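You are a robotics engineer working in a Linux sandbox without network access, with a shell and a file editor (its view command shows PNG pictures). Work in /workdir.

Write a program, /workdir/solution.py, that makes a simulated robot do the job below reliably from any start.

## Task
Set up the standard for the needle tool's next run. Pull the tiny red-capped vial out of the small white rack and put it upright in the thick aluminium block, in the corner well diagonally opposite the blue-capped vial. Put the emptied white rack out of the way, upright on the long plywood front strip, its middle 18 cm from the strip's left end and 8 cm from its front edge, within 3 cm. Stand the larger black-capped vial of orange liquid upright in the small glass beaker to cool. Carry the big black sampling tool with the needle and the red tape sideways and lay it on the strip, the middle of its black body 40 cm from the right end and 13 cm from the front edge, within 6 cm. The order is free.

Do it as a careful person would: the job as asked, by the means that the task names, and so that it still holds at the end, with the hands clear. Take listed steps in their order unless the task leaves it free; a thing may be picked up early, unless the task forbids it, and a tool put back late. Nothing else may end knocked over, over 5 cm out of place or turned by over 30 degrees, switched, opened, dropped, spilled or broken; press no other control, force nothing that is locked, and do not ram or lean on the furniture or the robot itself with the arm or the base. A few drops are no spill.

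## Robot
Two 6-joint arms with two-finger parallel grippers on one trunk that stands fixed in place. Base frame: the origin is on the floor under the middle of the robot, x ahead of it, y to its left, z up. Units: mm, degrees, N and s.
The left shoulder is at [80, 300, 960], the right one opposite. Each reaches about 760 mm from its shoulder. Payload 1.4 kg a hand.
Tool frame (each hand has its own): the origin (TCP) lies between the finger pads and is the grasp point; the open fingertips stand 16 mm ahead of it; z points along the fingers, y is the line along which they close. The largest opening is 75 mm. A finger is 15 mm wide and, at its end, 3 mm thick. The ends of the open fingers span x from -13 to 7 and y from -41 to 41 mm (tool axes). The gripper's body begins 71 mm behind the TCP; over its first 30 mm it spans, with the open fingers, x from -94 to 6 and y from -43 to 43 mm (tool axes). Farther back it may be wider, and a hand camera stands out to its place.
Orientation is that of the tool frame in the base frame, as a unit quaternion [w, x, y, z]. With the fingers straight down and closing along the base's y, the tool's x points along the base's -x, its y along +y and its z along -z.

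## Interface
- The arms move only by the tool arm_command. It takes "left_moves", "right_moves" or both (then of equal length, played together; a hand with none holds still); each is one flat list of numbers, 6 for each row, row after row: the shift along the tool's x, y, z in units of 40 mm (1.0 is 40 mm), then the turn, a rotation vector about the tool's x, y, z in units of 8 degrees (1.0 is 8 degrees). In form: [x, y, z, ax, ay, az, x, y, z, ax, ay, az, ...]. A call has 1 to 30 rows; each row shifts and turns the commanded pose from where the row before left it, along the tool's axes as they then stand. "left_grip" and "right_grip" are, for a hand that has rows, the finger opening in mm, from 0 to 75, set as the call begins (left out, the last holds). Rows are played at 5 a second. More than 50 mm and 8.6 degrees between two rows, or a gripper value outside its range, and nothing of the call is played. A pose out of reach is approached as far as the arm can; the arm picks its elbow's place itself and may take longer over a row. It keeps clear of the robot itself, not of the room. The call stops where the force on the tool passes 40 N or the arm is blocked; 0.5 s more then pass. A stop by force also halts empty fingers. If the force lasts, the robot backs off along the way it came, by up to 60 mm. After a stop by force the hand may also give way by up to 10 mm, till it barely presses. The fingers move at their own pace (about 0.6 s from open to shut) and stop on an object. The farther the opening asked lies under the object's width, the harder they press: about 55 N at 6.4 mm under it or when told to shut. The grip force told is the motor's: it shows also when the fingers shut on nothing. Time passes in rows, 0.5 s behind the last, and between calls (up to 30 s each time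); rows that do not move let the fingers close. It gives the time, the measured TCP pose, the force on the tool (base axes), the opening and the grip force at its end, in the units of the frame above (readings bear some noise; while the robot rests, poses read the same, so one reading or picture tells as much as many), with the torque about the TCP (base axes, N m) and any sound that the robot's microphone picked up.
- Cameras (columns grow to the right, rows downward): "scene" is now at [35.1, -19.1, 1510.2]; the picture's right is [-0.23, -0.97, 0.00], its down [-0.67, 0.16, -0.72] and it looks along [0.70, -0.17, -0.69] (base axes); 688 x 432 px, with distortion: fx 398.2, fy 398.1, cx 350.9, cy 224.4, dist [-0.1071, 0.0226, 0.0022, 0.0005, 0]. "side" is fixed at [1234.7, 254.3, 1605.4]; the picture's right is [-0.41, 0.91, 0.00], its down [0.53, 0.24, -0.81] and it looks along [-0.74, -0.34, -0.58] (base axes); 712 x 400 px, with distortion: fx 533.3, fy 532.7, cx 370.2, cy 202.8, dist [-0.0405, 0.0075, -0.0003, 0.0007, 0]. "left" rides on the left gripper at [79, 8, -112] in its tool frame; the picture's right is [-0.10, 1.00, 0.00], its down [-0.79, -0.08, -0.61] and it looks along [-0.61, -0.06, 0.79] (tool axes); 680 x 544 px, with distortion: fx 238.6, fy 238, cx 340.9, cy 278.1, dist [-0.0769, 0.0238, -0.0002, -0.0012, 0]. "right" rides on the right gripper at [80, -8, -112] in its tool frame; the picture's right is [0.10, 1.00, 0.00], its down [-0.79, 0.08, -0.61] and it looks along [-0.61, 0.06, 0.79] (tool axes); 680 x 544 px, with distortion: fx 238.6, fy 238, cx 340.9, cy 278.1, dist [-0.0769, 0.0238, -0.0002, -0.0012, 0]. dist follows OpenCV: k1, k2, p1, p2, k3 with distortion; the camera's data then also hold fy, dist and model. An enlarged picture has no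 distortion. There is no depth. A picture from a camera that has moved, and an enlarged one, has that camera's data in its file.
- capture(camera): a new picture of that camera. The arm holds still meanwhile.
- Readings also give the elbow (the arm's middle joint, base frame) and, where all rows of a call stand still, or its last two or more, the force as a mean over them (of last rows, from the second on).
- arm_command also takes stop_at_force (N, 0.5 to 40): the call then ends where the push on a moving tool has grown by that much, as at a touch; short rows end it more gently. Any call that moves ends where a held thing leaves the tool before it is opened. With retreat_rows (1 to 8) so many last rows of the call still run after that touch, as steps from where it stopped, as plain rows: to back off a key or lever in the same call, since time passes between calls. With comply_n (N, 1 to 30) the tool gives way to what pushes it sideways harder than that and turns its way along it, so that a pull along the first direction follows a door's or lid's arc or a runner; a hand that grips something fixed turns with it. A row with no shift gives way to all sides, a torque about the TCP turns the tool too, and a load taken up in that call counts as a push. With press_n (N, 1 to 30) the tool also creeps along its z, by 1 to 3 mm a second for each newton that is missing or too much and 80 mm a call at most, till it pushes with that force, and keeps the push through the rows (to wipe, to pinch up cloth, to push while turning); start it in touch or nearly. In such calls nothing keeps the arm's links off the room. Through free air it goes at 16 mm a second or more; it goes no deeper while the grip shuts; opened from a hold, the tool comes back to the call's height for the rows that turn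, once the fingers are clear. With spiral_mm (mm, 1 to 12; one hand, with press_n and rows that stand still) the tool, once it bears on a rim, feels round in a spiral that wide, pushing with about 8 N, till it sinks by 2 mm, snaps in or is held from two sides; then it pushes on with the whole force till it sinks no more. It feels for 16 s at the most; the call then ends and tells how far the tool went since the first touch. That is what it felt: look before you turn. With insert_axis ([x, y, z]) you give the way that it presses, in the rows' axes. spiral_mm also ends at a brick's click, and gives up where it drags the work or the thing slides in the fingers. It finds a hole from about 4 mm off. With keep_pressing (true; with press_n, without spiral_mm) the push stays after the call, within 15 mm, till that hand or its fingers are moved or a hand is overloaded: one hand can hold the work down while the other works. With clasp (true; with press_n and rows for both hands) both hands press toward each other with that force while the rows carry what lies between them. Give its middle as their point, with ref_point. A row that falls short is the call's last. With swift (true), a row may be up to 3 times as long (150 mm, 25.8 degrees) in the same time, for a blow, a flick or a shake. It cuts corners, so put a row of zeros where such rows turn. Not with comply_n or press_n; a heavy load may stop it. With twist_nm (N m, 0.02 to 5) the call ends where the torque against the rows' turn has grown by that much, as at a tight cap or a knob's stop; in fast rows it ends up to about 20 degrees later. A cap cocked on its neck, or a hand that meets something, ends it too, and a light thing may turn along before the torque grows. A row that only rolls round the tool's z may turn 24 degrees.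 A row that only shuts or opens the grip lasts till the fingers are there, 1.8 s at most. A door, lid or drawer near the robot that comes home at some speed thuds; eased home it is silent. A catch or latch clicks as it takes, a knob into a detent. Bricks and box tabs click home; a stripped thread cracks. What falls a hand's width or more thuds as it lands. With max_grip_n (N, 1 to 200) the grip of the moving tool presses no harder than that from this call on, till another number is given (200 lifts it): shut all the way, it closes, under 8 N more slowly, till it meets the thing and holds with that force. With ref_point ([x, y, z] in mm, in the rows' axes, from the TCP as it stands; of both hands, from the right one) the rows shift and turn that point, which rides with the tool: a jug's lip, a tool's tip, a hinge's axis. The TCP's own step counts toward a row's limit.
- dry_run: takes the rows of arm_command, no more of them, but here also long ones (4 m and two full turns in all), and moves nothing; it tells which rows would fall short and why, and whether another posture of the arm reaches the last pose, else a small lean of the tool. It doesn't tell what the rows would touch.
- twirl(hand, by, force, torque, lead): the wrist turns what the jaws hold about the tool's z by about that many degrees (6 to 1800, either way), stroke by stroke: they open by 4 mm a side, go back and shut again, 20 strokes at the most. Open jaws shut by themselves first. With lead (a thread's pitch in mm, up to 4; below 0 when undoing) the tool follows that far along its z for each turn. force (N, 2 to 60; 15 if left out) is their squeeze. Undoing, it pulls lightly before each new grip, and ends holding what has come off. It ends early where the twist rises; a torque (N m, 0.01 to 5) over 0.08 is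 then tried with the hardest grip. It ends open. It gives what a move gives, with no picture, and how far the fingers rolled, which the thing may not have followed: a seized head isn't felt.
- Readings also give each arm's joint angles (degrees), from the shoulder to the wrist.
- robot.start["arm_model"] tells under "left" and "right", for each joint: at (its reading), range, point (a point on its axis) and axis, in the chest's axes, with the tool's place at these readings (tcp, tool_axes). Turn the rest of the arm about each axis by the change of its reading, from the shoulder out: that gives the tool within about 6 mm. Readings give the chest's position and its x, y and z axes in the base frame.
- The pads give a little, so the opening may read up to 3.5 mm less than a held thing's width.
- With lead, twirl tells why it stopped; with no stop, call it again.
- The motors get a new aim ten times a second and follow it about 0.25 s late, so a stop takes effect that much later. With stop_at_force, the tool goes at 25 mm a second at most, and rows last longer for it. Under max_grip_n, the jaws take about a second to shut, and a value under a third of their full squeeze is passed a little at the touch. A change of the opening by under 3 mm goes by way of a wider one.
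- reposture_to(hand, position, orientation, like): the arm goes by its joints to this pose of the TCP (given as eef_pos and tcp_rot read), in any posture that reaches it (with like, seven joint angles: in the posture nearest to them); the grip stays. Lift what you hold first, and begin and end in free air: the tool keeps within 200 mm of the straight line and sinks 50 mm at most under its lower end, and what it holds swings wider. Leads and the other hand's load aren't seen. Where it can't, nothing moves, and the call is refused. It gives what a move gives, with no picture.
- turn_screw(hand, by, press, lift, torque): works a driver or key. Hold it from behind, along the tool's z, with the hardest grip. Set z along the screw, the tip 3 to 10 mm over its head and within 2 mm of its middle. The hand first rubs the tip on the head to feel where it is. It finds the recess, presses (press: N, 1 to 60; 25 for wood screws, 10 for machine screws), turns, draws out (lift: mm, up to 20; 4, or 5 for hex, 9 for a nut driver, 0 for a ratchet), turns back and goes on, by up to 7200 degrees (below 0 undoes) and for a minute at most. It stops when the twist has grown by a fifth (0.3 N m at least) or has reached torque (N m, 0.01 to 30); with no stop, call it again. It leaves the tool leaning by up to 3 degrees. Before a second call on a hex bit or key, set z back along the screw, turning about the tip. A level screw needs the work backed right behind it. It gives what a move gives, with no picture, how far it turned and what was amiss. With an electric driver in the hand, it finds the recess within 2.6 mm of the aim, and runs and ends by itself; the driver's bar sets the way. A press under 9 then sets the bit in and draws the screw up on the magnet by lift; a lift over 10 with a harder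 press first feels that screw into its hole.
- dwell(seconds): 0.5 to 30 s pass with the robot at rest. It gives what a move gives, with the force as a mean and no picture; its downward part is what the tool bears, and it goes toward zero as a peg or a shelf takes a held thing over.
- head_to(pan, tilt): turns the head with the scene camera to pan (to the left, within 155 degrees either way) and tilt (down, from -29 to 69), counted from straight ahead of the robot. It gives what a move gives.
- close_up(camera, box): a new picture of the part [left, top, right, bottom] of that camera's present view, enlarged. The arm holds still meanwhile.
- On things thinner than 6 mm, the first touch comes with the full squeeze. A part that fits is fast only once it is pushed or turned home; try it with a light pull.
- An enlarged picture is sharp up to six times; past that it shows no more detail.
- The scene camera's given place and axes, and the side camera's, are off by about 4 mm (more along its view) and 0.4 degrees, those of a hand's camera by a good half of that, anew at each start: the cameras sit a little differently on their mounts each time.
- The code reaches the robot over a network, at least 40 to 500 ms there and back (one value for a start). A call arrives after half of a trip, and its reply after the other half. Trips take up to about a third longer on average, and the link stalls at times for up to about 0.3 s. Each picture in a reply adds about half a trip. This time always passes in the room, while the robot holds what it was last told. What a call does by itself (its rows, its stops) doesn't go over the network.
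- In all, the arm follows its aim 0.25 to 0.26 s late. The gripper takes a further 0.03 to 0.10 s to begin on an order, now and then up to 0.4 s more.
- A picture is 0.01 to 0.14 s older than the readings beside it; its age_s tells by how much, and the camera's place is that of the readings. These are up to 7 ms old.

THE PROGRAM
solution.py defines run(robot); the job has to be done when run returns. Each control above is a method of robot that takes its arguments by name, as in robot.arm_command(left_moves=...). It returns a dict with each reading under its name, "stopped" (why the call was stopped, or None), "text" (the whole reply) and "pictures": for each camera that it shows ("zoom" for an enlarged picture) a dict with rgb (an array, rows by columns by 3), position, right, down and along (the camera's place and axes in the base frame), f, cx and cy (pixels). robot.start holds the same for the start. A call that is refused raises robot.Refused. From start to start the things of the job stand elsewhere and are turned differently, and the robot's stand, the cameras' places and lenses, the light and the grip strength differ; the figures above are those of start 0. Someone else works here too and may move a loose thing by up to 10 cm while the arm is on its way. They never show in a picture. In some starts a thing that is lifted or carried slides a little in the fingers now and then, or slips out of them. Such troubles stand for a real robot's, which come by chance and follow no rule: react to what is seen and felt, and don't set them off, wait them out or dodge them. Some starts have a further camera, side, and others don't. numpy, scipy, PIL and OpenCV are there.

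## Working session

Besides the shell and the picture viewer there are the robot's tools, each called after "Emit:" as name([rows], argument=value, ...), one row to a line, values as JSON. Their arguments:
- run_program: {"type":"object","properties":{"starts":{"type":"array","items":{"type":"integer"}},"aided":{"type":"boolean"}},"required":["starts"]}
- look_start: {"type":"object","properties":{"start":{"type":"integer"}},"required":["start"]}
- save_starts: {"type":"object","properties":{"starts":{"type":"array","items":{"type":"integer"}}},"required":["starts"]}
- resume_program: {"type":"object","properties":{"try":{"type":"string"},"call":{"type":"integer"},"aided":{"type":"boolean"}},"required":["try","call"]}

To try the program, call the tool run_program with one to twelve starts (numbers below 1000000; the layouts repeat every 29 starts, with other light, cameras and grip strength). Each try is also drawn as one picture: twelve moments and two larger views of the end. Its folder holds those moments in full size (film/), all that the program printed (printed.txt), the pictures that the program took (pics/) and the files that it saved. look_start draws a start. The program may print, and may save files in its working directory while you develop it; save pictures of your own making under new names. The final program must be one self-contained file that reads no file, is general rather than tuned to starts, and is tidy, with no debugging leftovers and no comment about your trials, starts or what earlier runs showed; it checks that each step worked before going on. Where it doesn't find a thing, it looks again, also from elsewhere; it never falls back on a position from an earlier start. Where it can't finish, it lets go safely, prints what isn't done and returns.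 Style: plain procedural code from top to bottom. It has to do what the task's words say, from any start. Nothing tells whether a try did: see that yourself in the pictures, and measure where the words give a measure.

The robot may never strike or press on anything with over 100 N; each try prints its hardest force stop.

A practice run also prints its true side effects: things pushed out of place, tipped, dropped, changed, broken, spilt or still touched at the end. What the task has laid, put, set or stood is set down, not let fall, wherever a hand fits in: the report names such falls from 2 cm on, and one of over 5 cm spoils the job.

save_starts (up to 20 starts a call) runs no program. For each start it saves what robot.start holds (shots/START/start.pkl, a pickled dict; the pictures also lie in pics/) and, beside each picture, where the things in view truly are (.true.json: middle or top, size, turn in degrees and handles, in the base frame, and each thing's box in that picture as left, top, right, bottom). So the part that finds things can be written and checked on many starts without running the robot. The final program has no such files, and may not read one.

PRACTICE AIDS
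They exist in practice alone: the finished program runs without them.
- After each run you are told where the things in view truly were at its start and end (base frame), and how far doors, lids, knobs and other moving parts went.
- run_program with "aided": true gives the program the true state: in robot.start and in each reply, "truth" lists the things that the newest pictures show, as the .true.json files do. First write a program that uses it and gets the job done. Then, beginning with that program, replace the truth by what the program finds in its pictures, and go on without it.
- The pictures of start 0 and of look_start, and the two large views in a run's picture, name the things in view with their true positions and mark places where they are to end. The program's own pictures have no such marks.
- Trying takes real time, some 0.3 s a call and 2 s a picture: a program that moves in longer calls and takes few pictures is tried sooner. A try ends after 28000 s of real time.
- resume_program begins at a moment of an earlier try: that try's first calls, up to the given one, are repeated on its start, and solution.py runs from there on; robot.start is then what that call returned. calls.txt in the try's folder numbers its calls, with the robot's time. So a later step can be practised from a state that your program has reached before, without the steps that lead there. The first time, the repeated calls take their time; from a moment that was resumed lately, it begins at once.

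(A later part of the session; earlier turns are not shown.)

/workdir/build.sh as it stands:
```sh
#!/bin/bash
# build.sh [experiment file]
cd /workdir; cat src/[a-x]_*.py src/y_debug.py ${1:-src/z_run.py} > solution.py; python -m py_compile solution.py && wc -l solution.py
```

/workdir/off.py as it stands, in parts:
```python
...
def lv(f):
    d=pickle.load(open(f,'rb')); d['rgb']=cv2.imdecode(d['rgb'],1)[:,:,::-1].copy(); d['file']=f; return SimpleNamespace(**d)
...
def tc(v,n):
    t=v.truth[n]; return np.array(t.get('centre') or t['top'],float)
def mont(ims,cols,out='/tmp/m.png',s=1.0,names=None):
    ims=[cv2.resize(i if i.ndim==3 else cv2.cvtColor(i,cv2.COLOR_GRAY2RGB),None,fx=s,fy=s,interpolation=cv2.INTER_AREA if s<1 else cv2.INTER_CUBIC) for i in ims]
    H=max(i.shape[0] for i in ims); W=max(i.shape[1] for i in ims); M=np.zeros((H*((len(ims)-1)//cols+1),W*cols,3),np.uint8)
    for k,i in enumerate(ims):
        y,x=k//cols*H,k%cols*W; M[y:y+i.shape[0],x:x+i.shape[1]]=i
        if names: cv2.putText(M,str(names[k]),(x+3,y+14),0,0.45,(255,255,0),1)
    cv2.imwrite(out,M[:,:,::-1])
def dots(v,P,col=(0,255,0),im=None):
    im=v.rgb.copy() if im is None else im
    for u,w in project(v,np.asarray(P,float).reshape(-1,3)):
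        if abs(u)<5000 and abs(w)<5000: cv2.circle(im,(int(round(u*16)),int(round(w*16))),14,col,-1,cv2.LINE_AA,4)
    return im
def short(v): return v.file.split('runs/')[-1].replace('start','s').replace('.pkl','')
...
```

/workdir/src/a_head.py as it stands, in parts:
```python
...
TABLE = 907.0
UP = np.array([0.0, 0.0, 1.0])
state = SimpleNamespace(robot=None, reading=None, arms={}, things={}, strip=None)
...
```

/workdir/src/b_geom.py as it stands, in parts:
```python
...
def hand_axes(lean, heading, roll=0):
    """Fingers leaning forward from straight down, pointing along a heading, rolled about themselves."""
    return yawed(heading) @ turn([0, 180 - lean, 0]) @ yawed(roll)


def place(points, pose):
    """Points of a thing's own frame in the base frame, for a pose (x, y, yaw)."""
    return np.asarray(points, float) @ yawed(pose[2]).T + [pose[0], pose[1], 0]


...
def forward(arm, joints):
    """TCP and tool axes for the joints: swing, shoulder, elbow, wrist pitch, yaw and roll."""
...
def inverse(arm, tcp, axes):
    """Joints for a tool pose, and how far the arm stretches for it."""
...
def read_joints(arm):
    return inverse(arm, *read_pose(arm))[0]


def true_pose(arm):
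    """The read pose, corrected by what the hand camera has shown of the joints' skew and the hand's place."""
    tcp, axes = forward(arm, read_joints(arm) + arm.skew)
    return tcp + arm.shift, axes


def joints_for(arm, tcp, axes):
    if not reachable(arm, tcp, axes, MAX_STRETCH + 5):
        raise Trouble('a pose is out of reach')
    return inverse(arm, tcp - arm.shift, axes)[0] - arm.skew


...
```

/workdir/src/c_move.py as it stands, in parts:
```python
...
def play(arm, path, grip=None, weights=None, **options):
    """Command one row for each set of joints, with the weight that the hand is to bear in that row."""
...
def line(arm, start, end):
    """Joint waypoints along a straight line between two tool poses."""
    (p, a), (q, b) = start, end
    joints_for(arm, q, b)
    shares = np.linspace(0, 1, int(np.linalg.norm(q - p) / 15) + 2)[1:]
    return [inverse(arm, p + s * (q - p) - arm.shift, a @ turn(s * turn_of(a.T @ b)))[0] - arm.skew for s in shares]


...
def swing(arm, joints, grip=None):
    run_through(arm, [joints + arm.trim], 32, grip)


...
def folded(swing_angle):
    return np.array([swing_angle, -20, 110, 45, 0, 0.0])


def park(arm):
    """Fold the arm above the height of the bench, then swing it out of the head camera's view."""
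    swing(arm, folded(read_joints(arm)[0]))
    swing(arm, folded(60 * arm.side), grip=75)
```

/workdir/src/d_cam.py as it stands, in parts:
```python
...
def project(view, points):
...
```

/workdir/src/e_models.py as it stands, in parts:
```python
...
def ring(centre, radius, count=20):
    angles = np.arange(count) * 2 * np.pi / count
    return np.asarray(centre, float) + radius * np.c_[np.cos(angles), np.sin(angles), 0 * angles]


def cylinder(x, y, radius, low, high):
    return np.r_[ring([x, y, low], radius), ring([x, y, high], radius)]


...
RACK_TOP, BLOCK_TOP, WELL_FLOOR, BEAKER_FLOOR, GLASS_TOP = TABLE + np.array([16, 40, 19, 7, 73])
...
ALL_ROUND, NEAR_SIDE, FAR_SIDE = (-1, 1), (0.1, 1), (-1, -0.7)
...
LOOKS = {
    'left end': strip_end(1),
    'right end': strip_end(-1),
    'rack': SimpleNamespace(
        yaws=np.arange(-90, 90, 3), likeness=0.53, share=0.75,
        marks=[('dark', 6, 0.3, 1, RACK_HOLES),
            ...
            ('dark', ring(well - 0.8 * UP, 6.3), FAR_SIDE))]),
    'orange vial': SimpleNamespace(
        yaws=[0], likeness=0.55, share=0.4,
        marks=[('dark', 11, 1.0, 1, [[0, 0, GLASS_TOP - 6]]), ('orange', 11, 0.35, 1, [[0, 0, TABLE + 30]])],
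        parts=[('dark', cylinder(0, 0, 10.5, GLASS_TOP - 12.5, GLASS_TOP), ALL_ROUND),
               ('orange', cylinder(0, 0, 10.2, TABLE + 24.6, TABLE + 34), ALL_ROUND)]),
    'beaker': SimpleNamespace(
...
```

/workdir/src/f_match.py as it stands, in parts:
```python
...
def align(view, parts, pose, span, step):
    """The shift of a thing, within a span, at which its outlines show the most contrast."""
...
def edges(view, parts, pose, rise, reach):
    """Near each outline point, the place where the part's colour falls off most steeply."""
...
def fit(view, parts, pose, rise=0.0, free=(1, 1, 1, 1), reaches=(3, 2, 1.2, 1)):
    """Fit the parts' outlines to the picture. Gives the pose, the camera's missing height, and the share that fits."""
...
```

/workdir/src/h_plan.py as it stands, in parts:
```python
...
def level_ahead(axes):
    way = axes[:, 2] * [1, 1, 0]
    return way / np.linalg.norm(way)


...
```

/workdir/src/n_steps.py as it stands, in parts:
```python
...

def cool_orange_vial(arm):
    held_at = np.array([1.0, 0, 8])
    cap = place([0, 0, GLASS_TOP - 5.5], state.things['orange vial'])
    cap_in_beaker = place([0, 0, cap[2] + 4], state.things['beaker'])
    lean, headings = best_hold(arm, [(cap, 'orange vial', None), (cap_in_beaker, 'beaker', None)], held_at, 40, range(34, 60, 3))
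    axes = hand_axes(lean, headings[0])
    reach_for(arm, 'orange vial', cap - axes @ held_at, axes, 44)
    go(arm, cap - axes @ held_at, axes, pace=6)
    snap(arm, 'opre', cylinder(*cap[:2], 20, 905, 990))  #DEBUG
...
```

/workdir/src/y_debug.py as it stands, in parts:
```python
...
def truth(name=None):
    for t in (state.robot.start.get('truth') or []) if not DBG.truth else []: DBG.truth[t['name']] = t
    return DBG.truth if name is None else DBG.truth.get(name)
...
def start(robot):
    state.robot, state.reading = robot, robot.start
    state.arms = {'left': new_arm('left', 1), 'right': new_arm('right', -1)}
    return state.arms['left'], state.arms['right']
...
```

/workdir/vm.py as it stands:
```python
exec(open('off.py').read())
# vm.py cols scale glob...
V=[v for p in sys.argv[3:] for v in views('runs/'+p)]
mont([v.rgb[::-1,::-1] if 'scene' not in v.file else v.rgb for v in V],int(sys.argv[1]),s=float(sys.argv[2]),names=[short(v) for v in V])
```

```bash
cd /workdir; ls runs/023_start14/*.pkl | xargs -n1 basename | tr '\n' ' '; python vm.py 3 0.6 '023_start14/v00[89]*' '023_start14/v01[0146]*' '023_start14/v02[2468]*'
```

```text
v000_survey_scene.pkl v001_survey_scene.pkl v002_survey_scene.pkl v003_survey_scene.pkl v004_survey_sceneZ.pkl v005_mount_leftZ.pkl v006_mount_rightZ.pkl v007_check_scene.pkl v008_cool_left.pkl v009_cool_leftZ.pkl v010_cool_left.pkl v011_cool_leftZ.pkl v012_check_scene.pkl v013_cool_left.pkl v014_cool_leftZ.pkl v015_cool_left.pkl v016_cool_leftZ.pkl v017_opre_left.pkl v018_opre_leftZ.pkl v019_ogrip_left.pkl v020_ogrip_leftZ.pkl v021_beaker_left.pkl v022_beaker_leftZ.pkl v023_oheld_left.pkl v024_oheld_leftZ.pkl v025_odown_left.pkl v026_odown_leftZ.pkl v027_odone_left.pkl v028_odone_leftZ.pkl v029_check_scene.pkl v030_check_scene.pkl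 v031_check_scene.pkl v032_check_scene.pkl v033_check_scene.pkl v034_check_sceneZ.pkl v035_check_scene.pkl v036_check_sceneZ.pkl v037_move_scene.pkl v038_move_sceneZ.pkl v039_move_scene.pkl v040_move_sceneZ.pkl v041_rack_left.pkl v042_rack_leftZ.pkl v043_rack_left.pkl v044_rack_leftZ.pkl v045_rack_left.pkl v046_rack_leftZ.pkl v047_rpre_left.pkl v048_rpre_leftZ.pkl v049_rgrip_left.pkl v050_rgrip_leftZ.pkl v051_rheld_left.pkl v052_rheld_leftZ.pkl v053_block_left.pkl v054_block_leftZ.pkl v055_block_left.pkl v056_block_leftZ.pkl v057_rover_left.pkl v058_rover_leftZ.pkl v059_rdown_left.pkl v060_rdown_leftZ.pkl v061_rdone_left.pkl v062_rdone_leftZ.pkl v063_check_scene.pkl v064_check_scene.pkl v065_check_sceneZ.pkl v066_check_scene.pkl v067_check_sceneZ.pkl v068_check_scene.pkl v069_rack2_left.pkl v070_rack2_leftZ.pkl v071_rack2_left.pkl v072_rack2_leftZ.pkl v073_kgrip_left.pkl v074_kheld_left.pkl v075_kdone_left.pkl v076_check_scene.pkl v077_check_scene.pkl v078_check_sceneZ.pkl v079_carr_right.pkl v080_carr_rightZ.pkl v081_carr_right.pkl v082_carr_rightZ.pkl v083_wpre_right.pkl v084_wpre_rightZ.pkl v085_wall_sidesceneZ.pkl v086_wall_sidesceneZ.pkl v087_carr_right.pkl v088_carr_rightZ.pkl v089_check_scene.pkl v090_check_sceneZ.pkl v091_carr_right.pkl v092_carr_rightZ.pkl v093_carr_right.pkl v094_carr_rightZ.pkl v095_wpre_right.pkl v096_wpre_rightZ.pkl v097_wall_sidesceneZ.pkl v098_wall_sidesceneZ.pkl v099_carr_right.pkl v100_carr_rightZ.pkl v101_carr_right.pkl v102_carr_rightZ.pkl v103_tpre_right.pkl v104_tpre_rightZ.pkl v105_lift_sidesceneZ.pkl v106_lift_sidesceneZ.pkl v107_lift_sidesceneZ.pkl v108_check_scene.pkl v109_check_sceneZ.pkl 
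```

View /tmp/m.png

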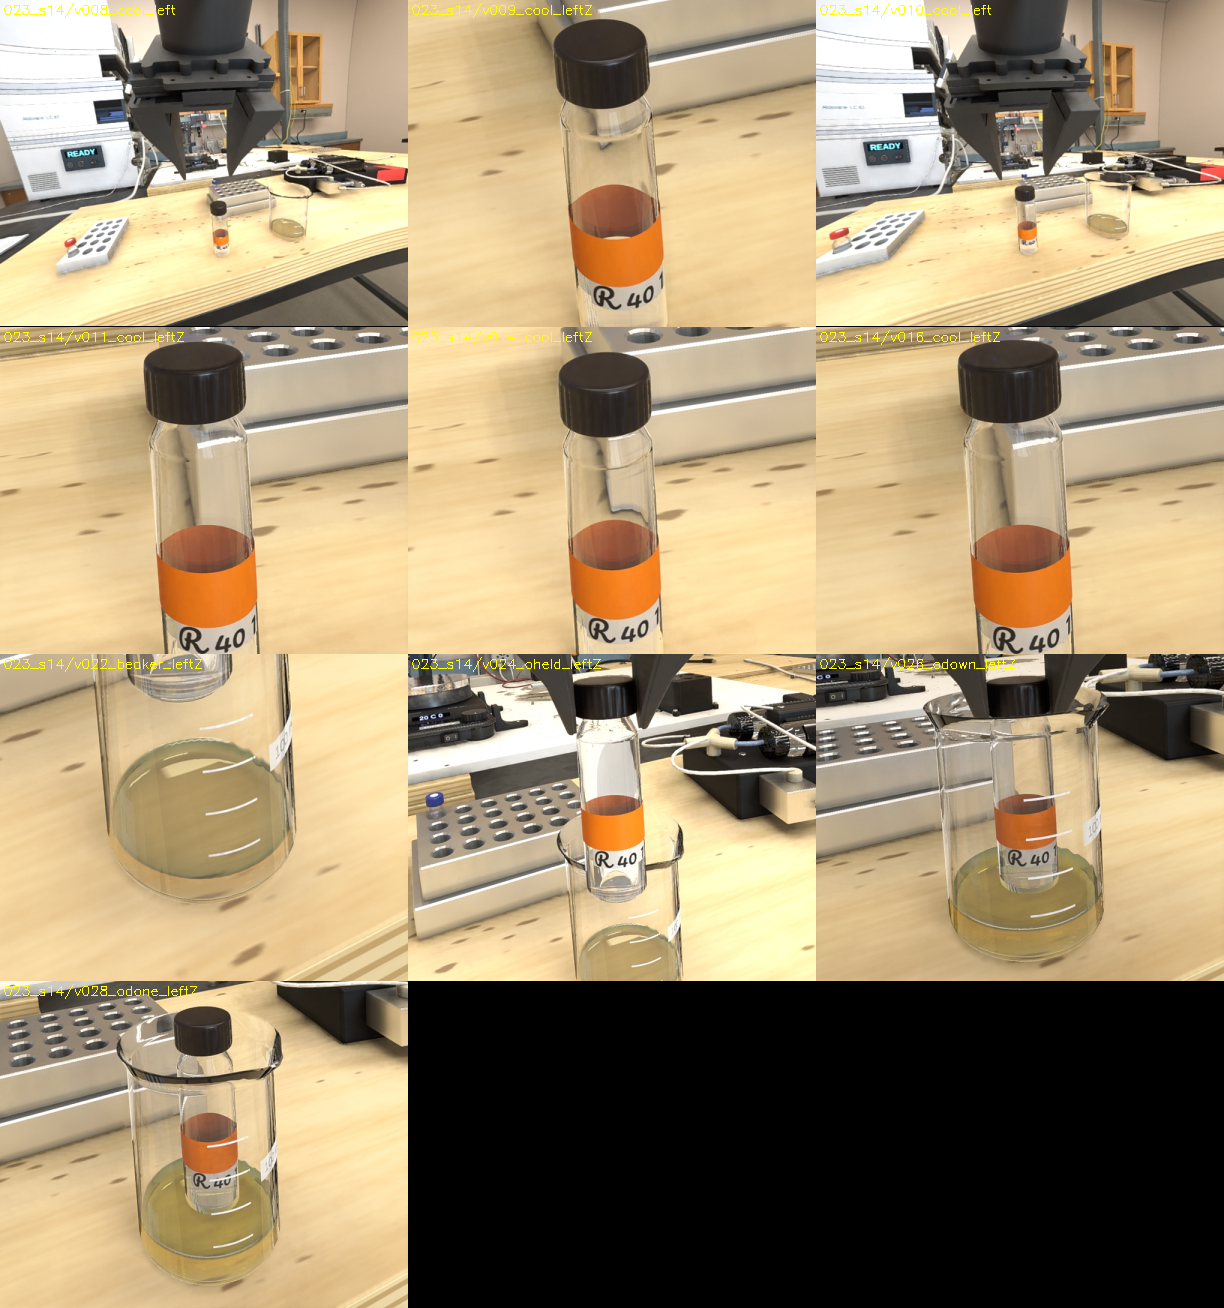

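```bash
cd /workdir; cat > t20.py <<'E'
exec(open('off.py').read())
fs=[f for f in sorted(glob.glob('runs/*/v*leftZ.pkl')) if any(k in f for k in ('_cool_','_orange_'))]
print(len(fs),[f[5:25] for f in fs])
ims=[]
for f in fs[-6:]:
    v=lv(f); parts=LOOKS['orange vial'].parts; pose=v.things['orange vial']
    sh=align(v,parts,pose,20,1)
    p,r,s=fit(v,parts,pose+[sh[0],sh[1],0],-sh[2],(1,1,0,1),(2,1.2,1,0.7))
    print(short(v),p-pose,r,s)
    im=v.rgb.copy()
    e=edges(v,parts,p,r,0.7)
    im=dots(v,place(e[:,:3],p)-r*UP,im=im)
    for u,w in e[:,5:7]: cv2.circle(im,(int(u),int(w)),1,(0,0,255),-1)
    ims.append(im)
mont(ims,3,s=0.7)
E
python t20.py
```

```text
8 ['011_start0/v005_cool', '011_start0/v007_cool', '012_start0/v005_cool', '012_start0/v007_cool', '023_start14/v009_coo', '023_start14/v011_coo', '023_start14/v014_coo', '023_start14/v016_coo']
012_s0/v005_cool_leftZ [ 7.4 10.3  0. ] -9.840458133327804 0.5733333333333334
012_s0/v007_cool_leftZ [ 0.6 -0.1  0. ] 1.6158621151905654 0.5460122699386503
023_s14/v009_cool_leftZ [-16.3  -0.8   0. ] 5.311962350614427 0.5531914893617021
023_s14/v011_cool_leftZ [-6.5  1.4  0. ] -4.429396236573564 0.38562091503267976
023_s14/v014_cool_leftZ [-0.8 -0.2  0. ] -1.1685241542624385 0.5
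023_s14/v016_cool_leftZ [-5.1  1.   0. ] -2.964703385633106 0.3246753246753247
```

View /tmp/m.png

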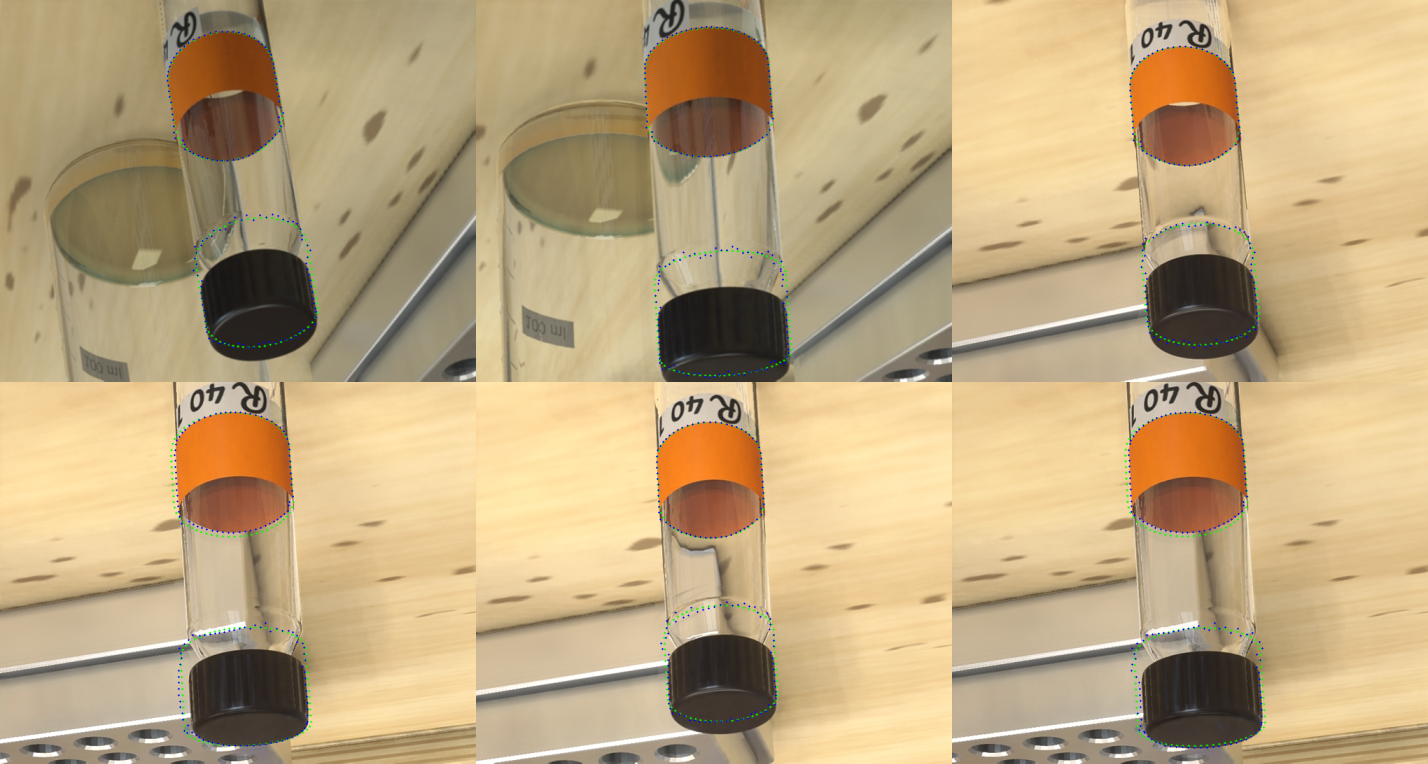

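```bash
cd /workdir; cat > t21.py <<'E'
exec(open('off.py').read())
fs=[f for f in sorted(glob.glob('runs/*/v*leftZ.pkl')) if any(k in f for k in ('_cool_','_orange_'))]
V=[lv(f) for f in fs]
for k,t in V[-1].truth.items():
    if 'vial' in k or 'beaker' in k: print(k,{a:b for a,b in t.items() if a not in('name','box')})
def model(q): return [('dark', cylinder(0, 0, q[0], GLASS_TOP - q[1], GLASS_TOP), ALL_ROUND),('orange', cylinder(0, 0, 10.2, TABLE + q[2], TABLE + q[3]), ALL_ROUND)]
q=np.array([10.3,10,22,31.4]); P=[]
for v in V:
    pose=v.things['orange vial']; parts=model(q)
    sh=align(v,parts,pose,20,1)
    p,r,s=fit(v,parts,pose+[sh[0],sh[1],0],-sh[2],(1,1,0,1),(3,2,1.2)); P.append([p[0],p[1],r])
P=np.array(P)
for it in range(4):
    E=[[edges(v,[pt],[p[0],p[1],0],p[2],1.5) for pt in model(q)] for v,p in zip(V,P)]
    q0=q.copy()
    def res(x):
        qq=x[:4]; PP=x[4:].reshape(-1,3); out=[]
        for v,p,e in zip(V,PP,E):
            for k,f in enumerate(e):
                pts=f[:,:3].copy()
                if k==0: pts[:,:2]*=qq[0]/q0[0]; pts[:,2]=GLASS_TOP-(GLASS_TOP-pts[:,2])*qq[1]/q0[1]
                else: pts[:,2]=TABLE+qq[2]+(pts[:,2]-TABLE-q0[2])*(qq[3]-qq[2])/(q0[3]-q0[2])
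                out.append(((project(v,place(pts,[p[0],p[1],0])-p[2]*UP)-f[:,5:7])*f[:,3:5]).sum(1))
        return np.concatenate(out)
    s=least_squares(res,np.r_[q,P.ravel()],loss='cauchy'); q=s.x[:4]; P=s.x[4:].reshape(-1,3); print(np.round(q,2).tolist(),np.median(abs(s.fun)))
for v,p in zip(V,P):
    pp,r,s=fit(v,model(q),[p[0],p[1],0],p[2],(1,1,0,1),(2,1.2,1,0.7)); print(short(v),pp[:2]-v.things['orange vial'][:2],round(r,1),round(s,2), 'cam true z would be',round(v.position[2]+r,1), 'shift',v.arms['left']['shift'])
E
python t21.py
```

```text
red-capped standard vial {'centre': [617.0, 426.0, 926.0], 'size': [12.0, 12.0, 32.0], 'yaw': -90.0, 'tilt': 0, 'foot_top_z': [910.0, 942.0]}
front right well of the vial block {'top': [673.0, 95.0, 926.0], 'size': [13.0, 13.0], 'yaw': -90.0}
reaction vial {'centre': [580.0, 220.0, 942.0], 'size': [21.0, 21.0, 70.0], 'yaw': -90.0, 'tilt': 0, 'foot_top_z': [907.0, 977.0]}
small beaker {'centre': [584.0, 111.0, 944.0], 'size': [57.0, 56.0, 73.0], 'yaw': -66.0, 'tilt': 0, 'foot_top_z': [907.0, 980.0]}
white vial rack {'centre': [653.0, 408.0, 915.0], 'size': [62.0, 98.0, 16.0], 'yaw': -90.0, 'tilt': 0, 'foot_top_z': [907.0, 923.0]}
solvent vial {'centre': [678.0, -123.0, 961.0], 'size': [28.0, 28.0, 94.0], 'yaw': -11.0, 'tilt': 90, 'foot_top_z': [946.0, 976.0]}
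solvent vial cap {'centre': [731.0, -127.0, 961.0], 'size': [27.0, 27.0, 89.0], 'yaw': -11.0, 'tilt': 90, 'foot_top_z': [946.0, 975.0]}
vial cap {'centre': [617.0, 426.0, 942.0], 'size': [13.0, 12.0, 6.0], 'yaw': -90.0, 'tilt': 0, 'foot_top_z': [939.0, 945.0]}
reaction vial cap {'centre': [580.0, 220.0, 975.0], 'size': [21.0, 21.0, 11.0], 'yaw': -90.0, 'tilt': 0, 'foot_top_z': [969.0, 980.0]}
sample vial {'centre': [727.0, 185.0, 942.0], 'size': [12.0, 12.0, 32.0], 'yaw': -90.0, 'tilt': 0, 'foot_top_z': [926.0, 958.0]}
aluminum vial block {'centre': [700.0, 140.0, 927.0], 'size': [128.0, 86.0, 40.0], 'yaw': -90.0, 'tilt': 0, 'foot_top_z': [907.0, 947.0]}
[10.1, 9.88, 21.71, 31.16] 0.4036907463035742
[10.1, 9.89, 21.69, 31.15] 0.39186334478400064
[10.1, 9.89, 21.7, 31.15] 0.38982278486565525
[10.1, 9.89, 21.7, 31.15] 0.3902097922022746
011_s0/v005_cool_leftZ [ 5.5 10.1] -10.7 0.96 cam true z would be 1068.7 shift [0. 0. 0.]
011_s0/v007_cool_leftZ [ 1.1 -0. ] -2.8 0.97 cam true z would be 1026.0 shift [-5.7 -9.8 -7.4]
012_s0/v005_cool_leftZ [ 7.3 10.4] -12.8 0.95 cam true z would be 1068.2 shift [0. 0. 0.]
012_s0/v007_cool_leftZ [ 0.6 -0.2] -1.2 0.97 cam true z would be 1024.2 shift [ -7.4 -10.3  -9.8]
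023_s14/v009_cool_leftZ [-16.8  -0.7] 2.0 0.98 cam true z would be 1064.5 shift [0. 0. 0.]
023_s14/v011_cool_leftZ [-0.3  0.3] -2.7 0.98 cam true z would be 1025.0 shift [16.2  0.8  5.4]
023_s14/v014_cool_leftZ [-0.4 -0.2] -3.7 0.98 cam true z would be 1058.3 shift [16.2  0.8  5.4]
023_s14/v016_cool_leftZ [0.5 0.1] -1.8 0.98 cam true z would be 1024.1 shift [17.   1.   4.2]
```

```bash
cd /workdir; python - <<'E'
import re
s=open('src/e_models.py').read()
s=s.replace("cylinder(0, 0, 10.5, GLASS_TOP - 12.5, GLASS_TOP)","cylinder(0, 0, 10.1, GLASS_TOP - 9.9, GLASS_TOP)").replace("cylinder(0, 0, 10.2, TABLE + 24.6, TABLE + 34)","cylinder(0, 0, 10.2, TABLE + 21.7, TABLE + 31.15)")
s=s.replace("yaws=[0], likeness=0.55, share=0.4,","yaws=[0], likeness=0.55, share=0.6,")
open('src/e_models.py','w').write(s)
E
cat > t22.py <<'E'
exec(open('off.py').read())
fs=[f for f in sorted(glob.glob('runs/*/v*_beaker_left*.pkl'))]
ims=[]
for f in fs:
    v=lv(f); a=v.arms['left']; parts=LOOKS['beaker'].parts; pose=v.things['beaker']
    print(short(v),v.position,a['shift'],pose,tc(v,'small beaker'),tc(v,'reaction vial cap'),a['pose'][0])
    sh=align(v,parts,pose,20,1)
    p,r,s=fit(v,parts,pose+[sh[0],sh[1],0],-sh[2],(1,1,0,1),(2,1.2,1,0.7))
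    print('   ',p-pose,r,s)
    im=v.rgb.copy()
    e=edges(v,parts,p,r,0.7)
    im=dots(v,place(e[:,:3],p)-r*UP,im=im)
    im=dots(v,place(ring([0,0,GLASS_TOP],28,40),p)-r*UP,(255,0,0),im=im)
    if 'Z' not in f:
        c=project(v,place([0,0,945],p)).astype(int); im=cv2.resize(im[c[1]-68:c[1]+68,c[0]-85:c[0]+85],None,fx=4,fy=4,interpolation=cv2.INTER_CUBIC)
    ims.append(im[::-1,::-1])
mont(ims,3,s=0.7)
E
python t22.py
```

```text
Traceback (most recent call last):
  File "/workdir/t22.py", line 5, in <module>
    v=lv(f); a=v.arms['left']; parts=LOOKS['beaker'].parts; pose=v.things['beaker']
                                                                 ~~~~~~~~^^^^^^^^^^
KeyError: 'beaker'
```

View /tmp/m.png

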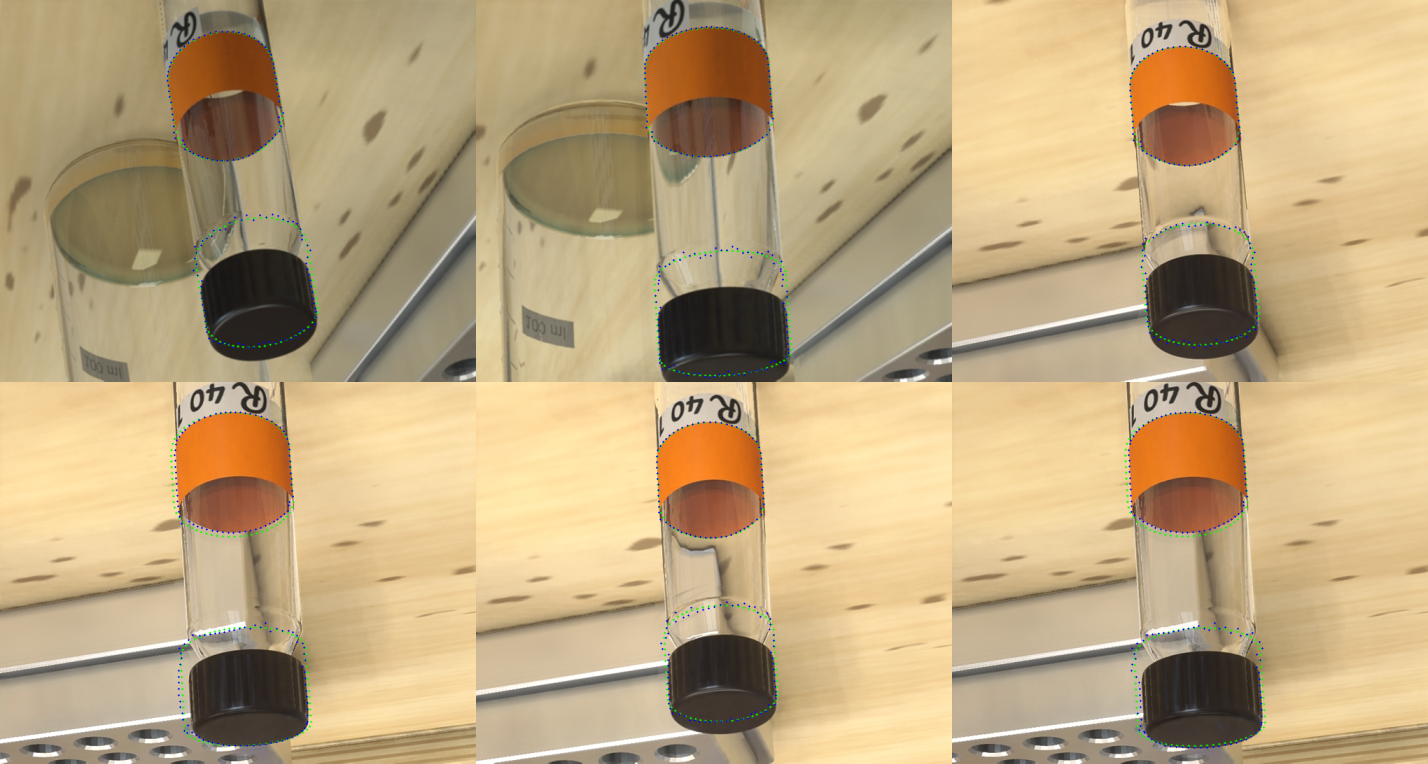

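```bash
cd /workdir; sed -i "s#runs/\*/v\*_beaker_left\*.pkl#runs/0[12][123]*/v*_beaker_left*.pkl#" t22.py; python t22.py
```

```text
011_s0/v012_beaker_left [ 363.2  185.6 1085.9] [-6.8 -9.6 -7.2] [529.1 103.7   0. ] [529. 107. 944.] [ 495.  128. 1058.] [ 484.8  126.  1060.1]
    [ 2.2 -7.6  0. ] 3.594624996381484 0.84375
011_s0/v013_beaker_leftZ [ 363.3  185.6 1085.9] [-6.8 -9.6 -7.2] [529.1 103.7   0. ] [529. 107. 944.] [ 495.  128. 1058.] [ 484.8  126.  1060.1]
    [ 3.6 -7.4  0. ] 3.9574229420853424 0.6448598130841121
012_s0/v012_beaker_left [ 358.9  186.8 1094. ] [-8.2 -9.6 -7.8] [528.8 103.6   0. ] [529. 107. 944.] [ 493.  128. 1071.] [ 480.3  125.4 1072.9]
    [ 1.2 -6.9  0. ] 4.765401962437523 0.8125
012_s0/v013_beaker_leftZ [ 358.4  186.1 1094.1] [-8.2 -9.6 -7.8] [528.8 103.6   0. ] [529. 107. 944.] [ 493.  128. 1071.] [ 480.3  125.4 1072.9]
    [ 2.3 -6.9  0. ] 4.983233612159724 0.6261682242990654
023_s14/v021_beaker_left [ 421.2  191.6 1081.3] [16.5  0.9  5.4] [592.7 116.3   0. ] [584. 111. 944.] [ 544.  131. 1052.] [ 545.3  137.3 1055.3]
    [ 4.6 -3.   0. ] 0.8533391398418008 0.78125
023_s14/v022_beaker_leftZ [ 421.2  191.6 1081.3] [16.5  0.9  5.4] [592.7 116.3   0. ] [584. 111. 944.] [ 544.  131. 1052.] [ 545.3  137.3 1055.3]
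    [ 8.1 -4.3  0. ] 3.5224589853022557 0.638095238095238
```

View /tmp/m.png

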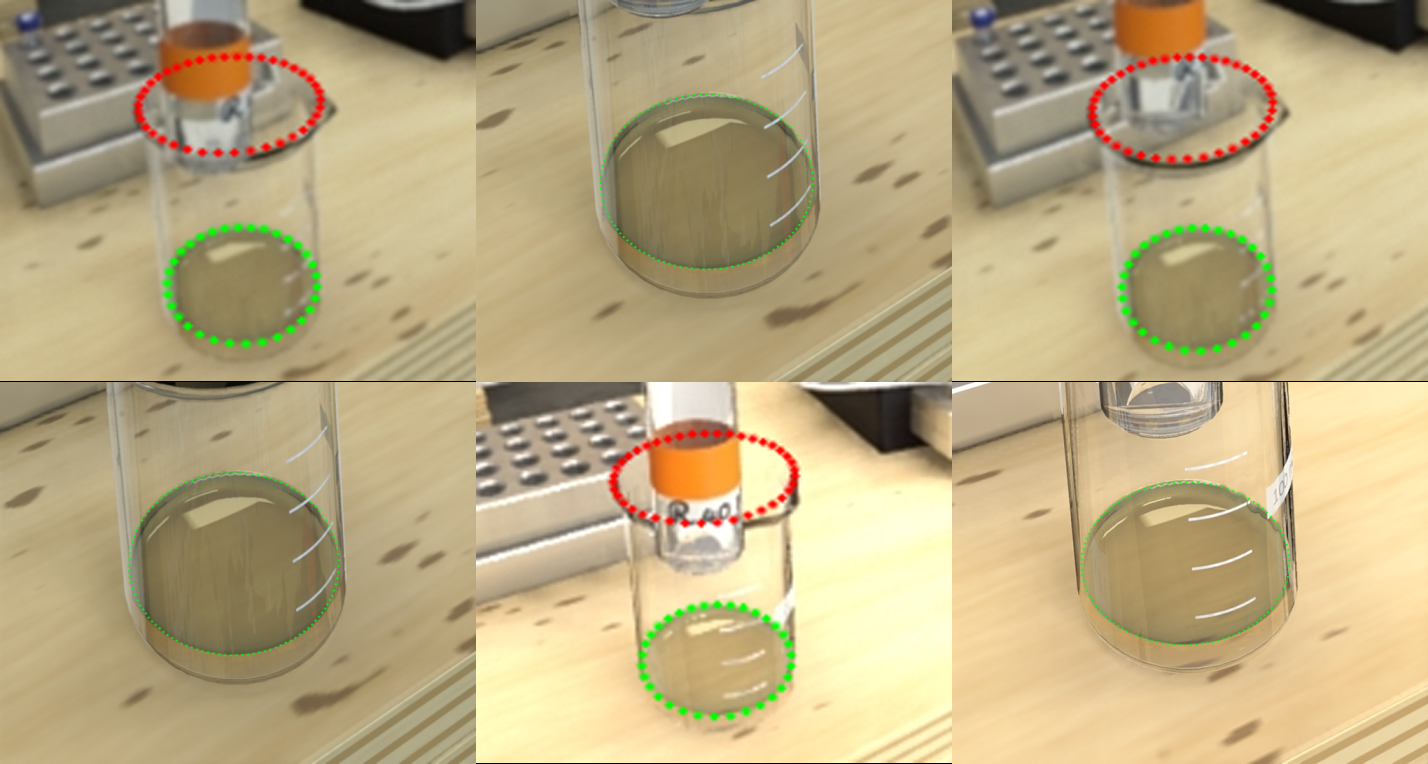

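```bash
cd /workdir; cat > t23.py <<'E'
import re,sys,glob,numpy as np,cv2
runs=sys.argv[1:]
W,H=240,200
M=np.full((H*len(runs),W*6,3),255,np.uint8)
for r,run in enumerate(runs):
    last={}
    for j in range(6):
        x0,y0=j*W+W//2,r*H+H//2
        cv2.rectangle(M,(j*W,r*H),(j*W+W,r*H+H),(0,0,0),1); cv2.line(M,(x0,r*H),(x0,r*H+H),(200,200,200),1)
        for k in(-2,-1,0,1,2): cv2.line(M,(j*W,y0-40*k),(j*W+W,y0-40*k),(200,200,200),1)
        cv2.putText(M,'%s j%d'%(run[-11:],j),(j*W+3,r*H+12),0,0.4,(0,0,0))
    for l in open(run+'/moves.txt'):
        m=re.match(r'(\S+) (\w) off \[(.*?)\] q \[(.*?)\] tcp \[(.*?)\] op (\S+) (\S+)',l)
        off=np.array(m[3].split(),float); q=np.array(m[4].split(),float); a=m[2]
        if a in last and float(m[7])<45 and q[1]>0:
            d=q-last[a]
            for j in range(6):
                x=np.arcsinh(d[j]*3)*22
                cv2.circle(M,(int(j*W+W//2+x),int(r*H+H//2-40*np.clip(off[j],-2.4,2.4))),2,(0,0,255) if a=='l' else (255,0,0),-1)
        last[a]=q
cv2.imwrite('/tmp/m.png',M)
E
python t23.py runs/023_start14 runs/012_start0 runs/019_start21 runs/021_start5 runs/017_start3
```

```text
(no output)
```

View /tmp/m.png

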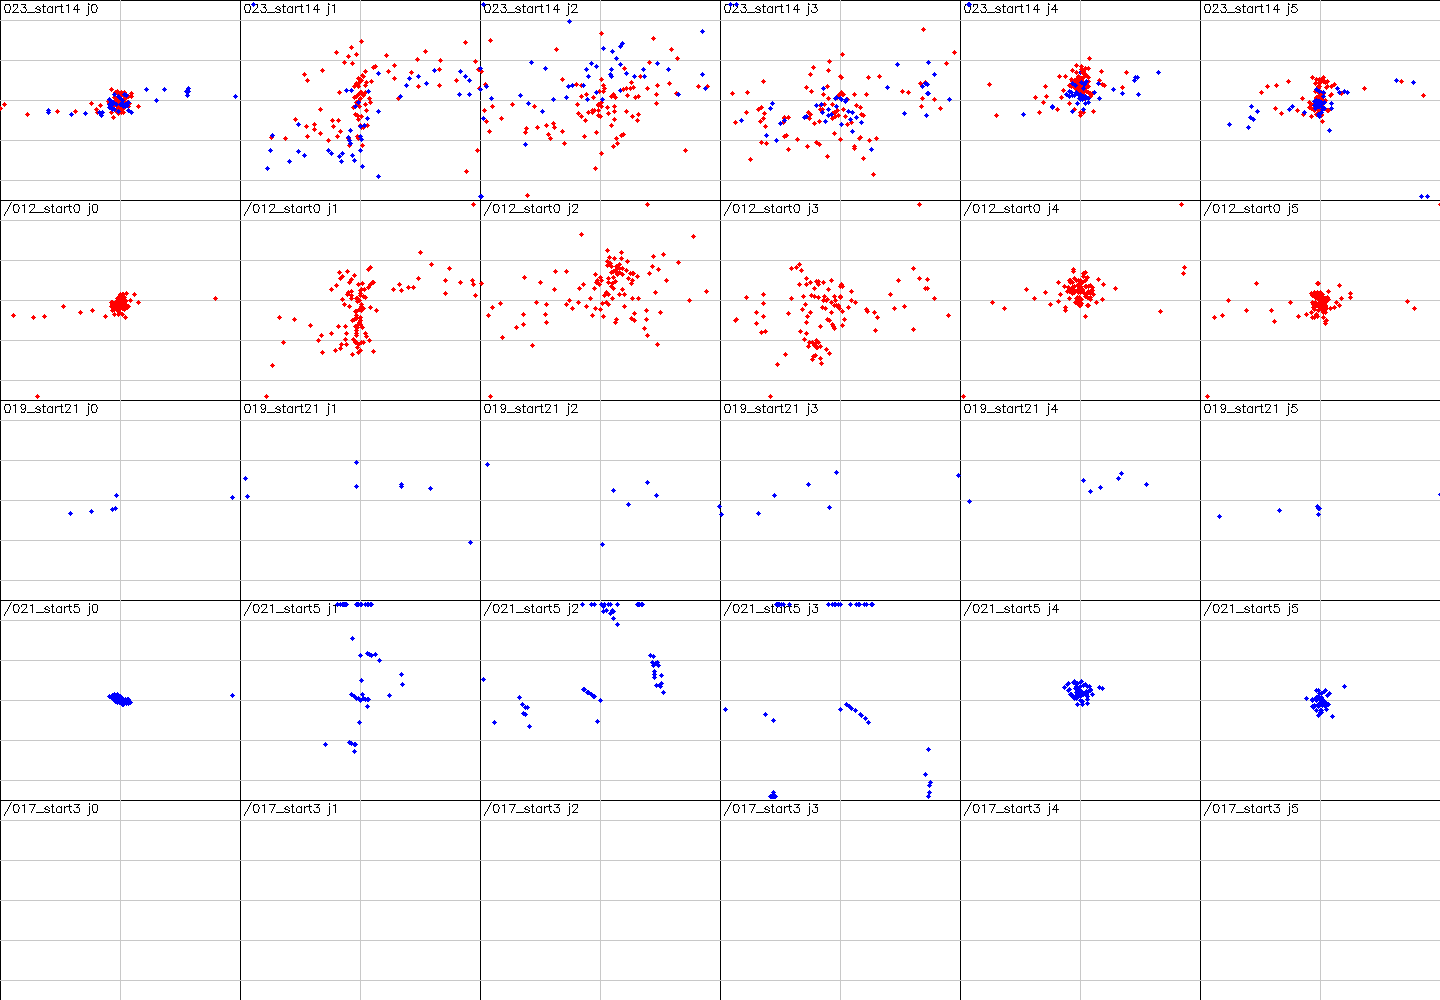

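```bash
cd /workdir; cat > e11.py <<'E'

def run(robot):
    left, right = start(robot)
    arm = left
    park(arm)
    swing(arm, folded(0))
    rec = []
    def note(tag, goal):
        rec.append((tag, goal.copy(), arm.aim.copy(), read_joints(arm), np.array(state.reading['left_joint angles']), true_pose(arm)[0], forward(arm, arm.aim)[0]))
    rng = np.random.default_rng(0)
    for k, tcp in enumerate((np.array([600., 420, 1040]), np.array([660., 450, 1040]))):
        axes = hand_axes(50, 13)
        goal = joints_for(arm, tcp, axes)
        swing(arm, goal)
        ahead = level_ahead(axes)
        for name, way, span in (('r', ahead, 7), ('z', UP, 16)):
            for d in np.r_[np.linspace(0, span, 8), np.linspace(span, -span, 15)[1:], np.linspace(-span, 0, 8)[1:]]:
                play(arm, [joints_for(arm, tcp + d * way, axes)])
                note('%s%d' % (name, k), tcp)
        for mode in range(3):
            for trial in range(8):
                swing(arm, goal + rng.uniform(-4, 4, 6))
                swing(arm, goal)
                note('plain%d' % k, tcp)
                f = np.array([0.35, 1.3, -1.0, -0.8, 0.6, 0.5])
                if mode == 0: amps = [a * (-1) ** i for i, a in enumerate(np.linspace(2.5, 0, 14))]
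                if mode == 1: amps = [a * (-1) ** i for i, a in enumerate(np.linspace(1.5, 0.3, 7)) for _ in range(2)] + [0]
                if mode == 2: amps = [a * (-1) ** i for i, a in enumerate(np.linspace(1.6, 0, 14))]
                play(arm, [goal + a * f for a in amps])
                note('dither%d_%d' % (mode, k), tcp)
    pickle.dump(rec, open('rec.pkl', 'wb'))
E
./build.sh e11.py
```

```text
1252 solution.py
```

Emit:
run_program(starts=[14,7], aided=true)

```text
start 14: the program crashed; ended at 186 s after 134 calls; force stops 0; side effects: none; picture: runs/024_start14/film.png
truly, at the start (base frame, mm): red-capped standard vial middle [617.0, 426.0, 926.0], turned -90.0 degrees; front right well of the vial block top [673.0, 95.0, 926.0], turned -90.0 degrees; reaction vial middle [580.0, 220.0, 942.0], turned -90.0 degrees; small beaker middle [584.0, 111.0, 944.0], turned -66.0 degrees; white vial rack middle [653.0, 408.0, 915.0], turned -90.0 degrees; plywood front strip top [671.0, -85.0, 907.0], turned -90.0 degrees; needle sampling tool middle [683.0, -182.0, 948.0], turned -11.0 degrees; syringe plunger middle [642.0, -121.0, 931.0], slid to 0.0 (shut 0.0, open 30.0); solvent vial middle [678.0, -123.0, 961.0], turned -11.0 degrees; solvent vial cap middle [679.0, -117.0, 961.0], turned -11.0 degrees; solvent vial middle [730.0, -133.0, 961.0], turned -11.0 degrees; vial cap middle [617.0, 426.0, 942.0], turned -90.0 degrees; solvent vial cap middle [731.0, -127.0, 961.0], turned -11.0 degrees
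truly, at the end (base frame, mm): red-capped standard vial middle [617.0, 426.0, 926.0], turned -90.0 degrees; front right well of the vial block top [673.0, 95.0, 926.0], turned -90.0 degrees; reaction vial middle [580.0, 220.0, 942.0], turned -90.0 degrees; small beaker middle [584.0, 111.0, 944.0], turned -66.0 degrees; white vial rack middle [653.0, 408.0, 915.0], turned -90.0 degrees; plywood front strip top [671.0, -85.0, 907.0], turned -90.0 degrees; needle sampling tool middle [683.0, -182.0, 948.0], turned -11.0 degrees; vial cap middle [617.0, 426.0, 942.0], turned -90.0 degrees; reaction vial cap middle [580.0, 220.0, 975.0], turned -90.0 degrees; vial cap middle [727.0, 185.0, 958.0], turned -90.0 degrees; sample vial middle [727.0, 185.0, 942.0], turned -90.0 degrees; syringe plunger middle [642.0, -121.0, 931.0], slid to 0.0 (shut 0.0, open 30.0); aluminum vial block middle [700.0, 140.0, 927.0], turned -90.0 degrees; solvent vial middle [678.0, -123.0, 961.0], turned -11.0 degrees; solvent vial cap middle [679.0, -117.0, 961.0], turned -11.0 degrees; solvent vial middle [730.0, -133.0, 961.0], turned -11.0 degrees
truly, parts that move: syringe plunger slides from 0 (shut) to 30 (open) mm: 0 at the start, 0 to 0 on the way, 0 at the end
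Traceback (most recent call last):
  File "solution.py", line 1234, in run
    goal = joints_for(arm, tcp, axes)
  File "solution.py", line 119, in joints_for
    raise Trouble('a pose is out of reach')
<run_path>.Trouble: a pose is out of reach

start 7: the program crashed; ended at 230 s after 134 calls; force stops 0; side effects: none; picture: runs/024_start7/film.png
truly, at the start (base frame, mm): red-capped standard vial middle [566.0, 361.0, 926.0], turned -90.0 degrees; front right well of the vial block top [623.0, 45.0, 926.0], turned -90.0 degrees; reaction vial middle [530.0, 170.0, 942.0], turned -90.0 degrees; small beaker middle [534.0, 104.0, 944.0], turned 108.0 degrees; white vial rack middle [602.0, 343.0, 915.0], turned -90.0 degrees; plywood front strip top [621.0, -135.0, 907.0], turned -90.0 degrees; needle sampling tool middle [679.0, -214.0, 948.0], turned -172.0 degrees; solvent vial middle [651.0, -275.0, 961.0], turned -172.0 degrees; solvent vial cap middle [652.0, -282.0, 961.0], turned -172.0 degrees; solvent vial middle [703.0, -268.0, 961.0], turned -172.0 degrees; solvent vial cap middle [704.0, -274.0, 961.0], turned -172.0 degrees; syringe plunger middle [738.0, -258.0, 931.0], slid to 0.0 (shut 0.0, open 30.0); vial cap middle [566.0, 361.0, 942.0], turned -90.0 degrees; lab wipe cloth middle [653.0, 698.0, 872.0]
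truly, at the end (base frame, mm): red-capped standard vial middle [566.0, 361.0, 926.0], turned -90.0 degrees; front right well of the vial block top [623.0, 45.0, 926.0], turned -90.0 degrees; reaction vial middle [530.0, 170.0, 942.0], turned -90.0 degrees; small beaker middle [534.0, 104.0, 944.0], turned 108.0 degrees; white vial rack middle [602.0, 343.0, 915.0], turned -90.0 degrees; plywood front strip top [621.0, -135.0, 907.0], turned -90.0 degrees; needle sampling tool middle [679.0, -214.0, 948.0], turned -172.0 degrees; vial cap middle [566.0, 361.0, 942.0], turned -90.0 degrees; solvent vial middle [651.0, -275.0, 961.0], turned -172.0 degrees; reaction vial cap middle [530.0, 170.0, 975.0], turned -90.0 degrees; solvent vial cap middle [652.0, -282.0, 961.0], turned -172.0 degrees; vial cap middle [677.0, 135.0, 958.0], turned -90.0 degrees; solvent vial middle [703.0, -268.0, 961.0], turned -172.0 degrees; sample vial middle [677.0, 135.0, 942.0], turned -90.0 degrees; solvent vial cap middle [704.0, -274.0, 961.0], turned -172.0 degrees; lab wipe cloth middle [653.0, 698.0, 872.0]
truly, parts that move: syringe plunger slides from 0 (shut) to 30 (open) mm: 0 at the start, 0 to 0 on the way, 0 at the end
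Traceback (most recent call last):
  File "solution.py", line 1234, in run
    goal = joints_for(arm, tcp, axes)
  File "solution.py", line 119, in joints_for
    raise Trouble('a pose is out of reach')
<run_path>.Trouble: a pose is out of reach
```

```bash
cd /workdir; sed -i 's/np.array(\[660., 450, 1040\])/np.array([630., 440, 1040])/' e11.py; python - <<'E'
exec(open('off.py').read())
arm=SimpleNamespace(root=np.array([60,300,960.]))
for p in ([600,420,1040],[630,440,1040],[637,442,1056]): print(inverse(arm,np.array(p,float),hand_axes(50,13)))
E
./build.sh e11.py
```

```text
(array([12.4, 29. , 66.3, 34.7,  0.4, -0.4]), np.float64(462.8616224116539))
(array([14. , 39.3, 49.9, 40.9, -0.7,  0.6]), np.float64(490.7884616974587))
(array([14. , 44.5, 36.9, 48.6, -0.8,  0.6]), np.float64(505.71107383371213))
1252 solution.py
```

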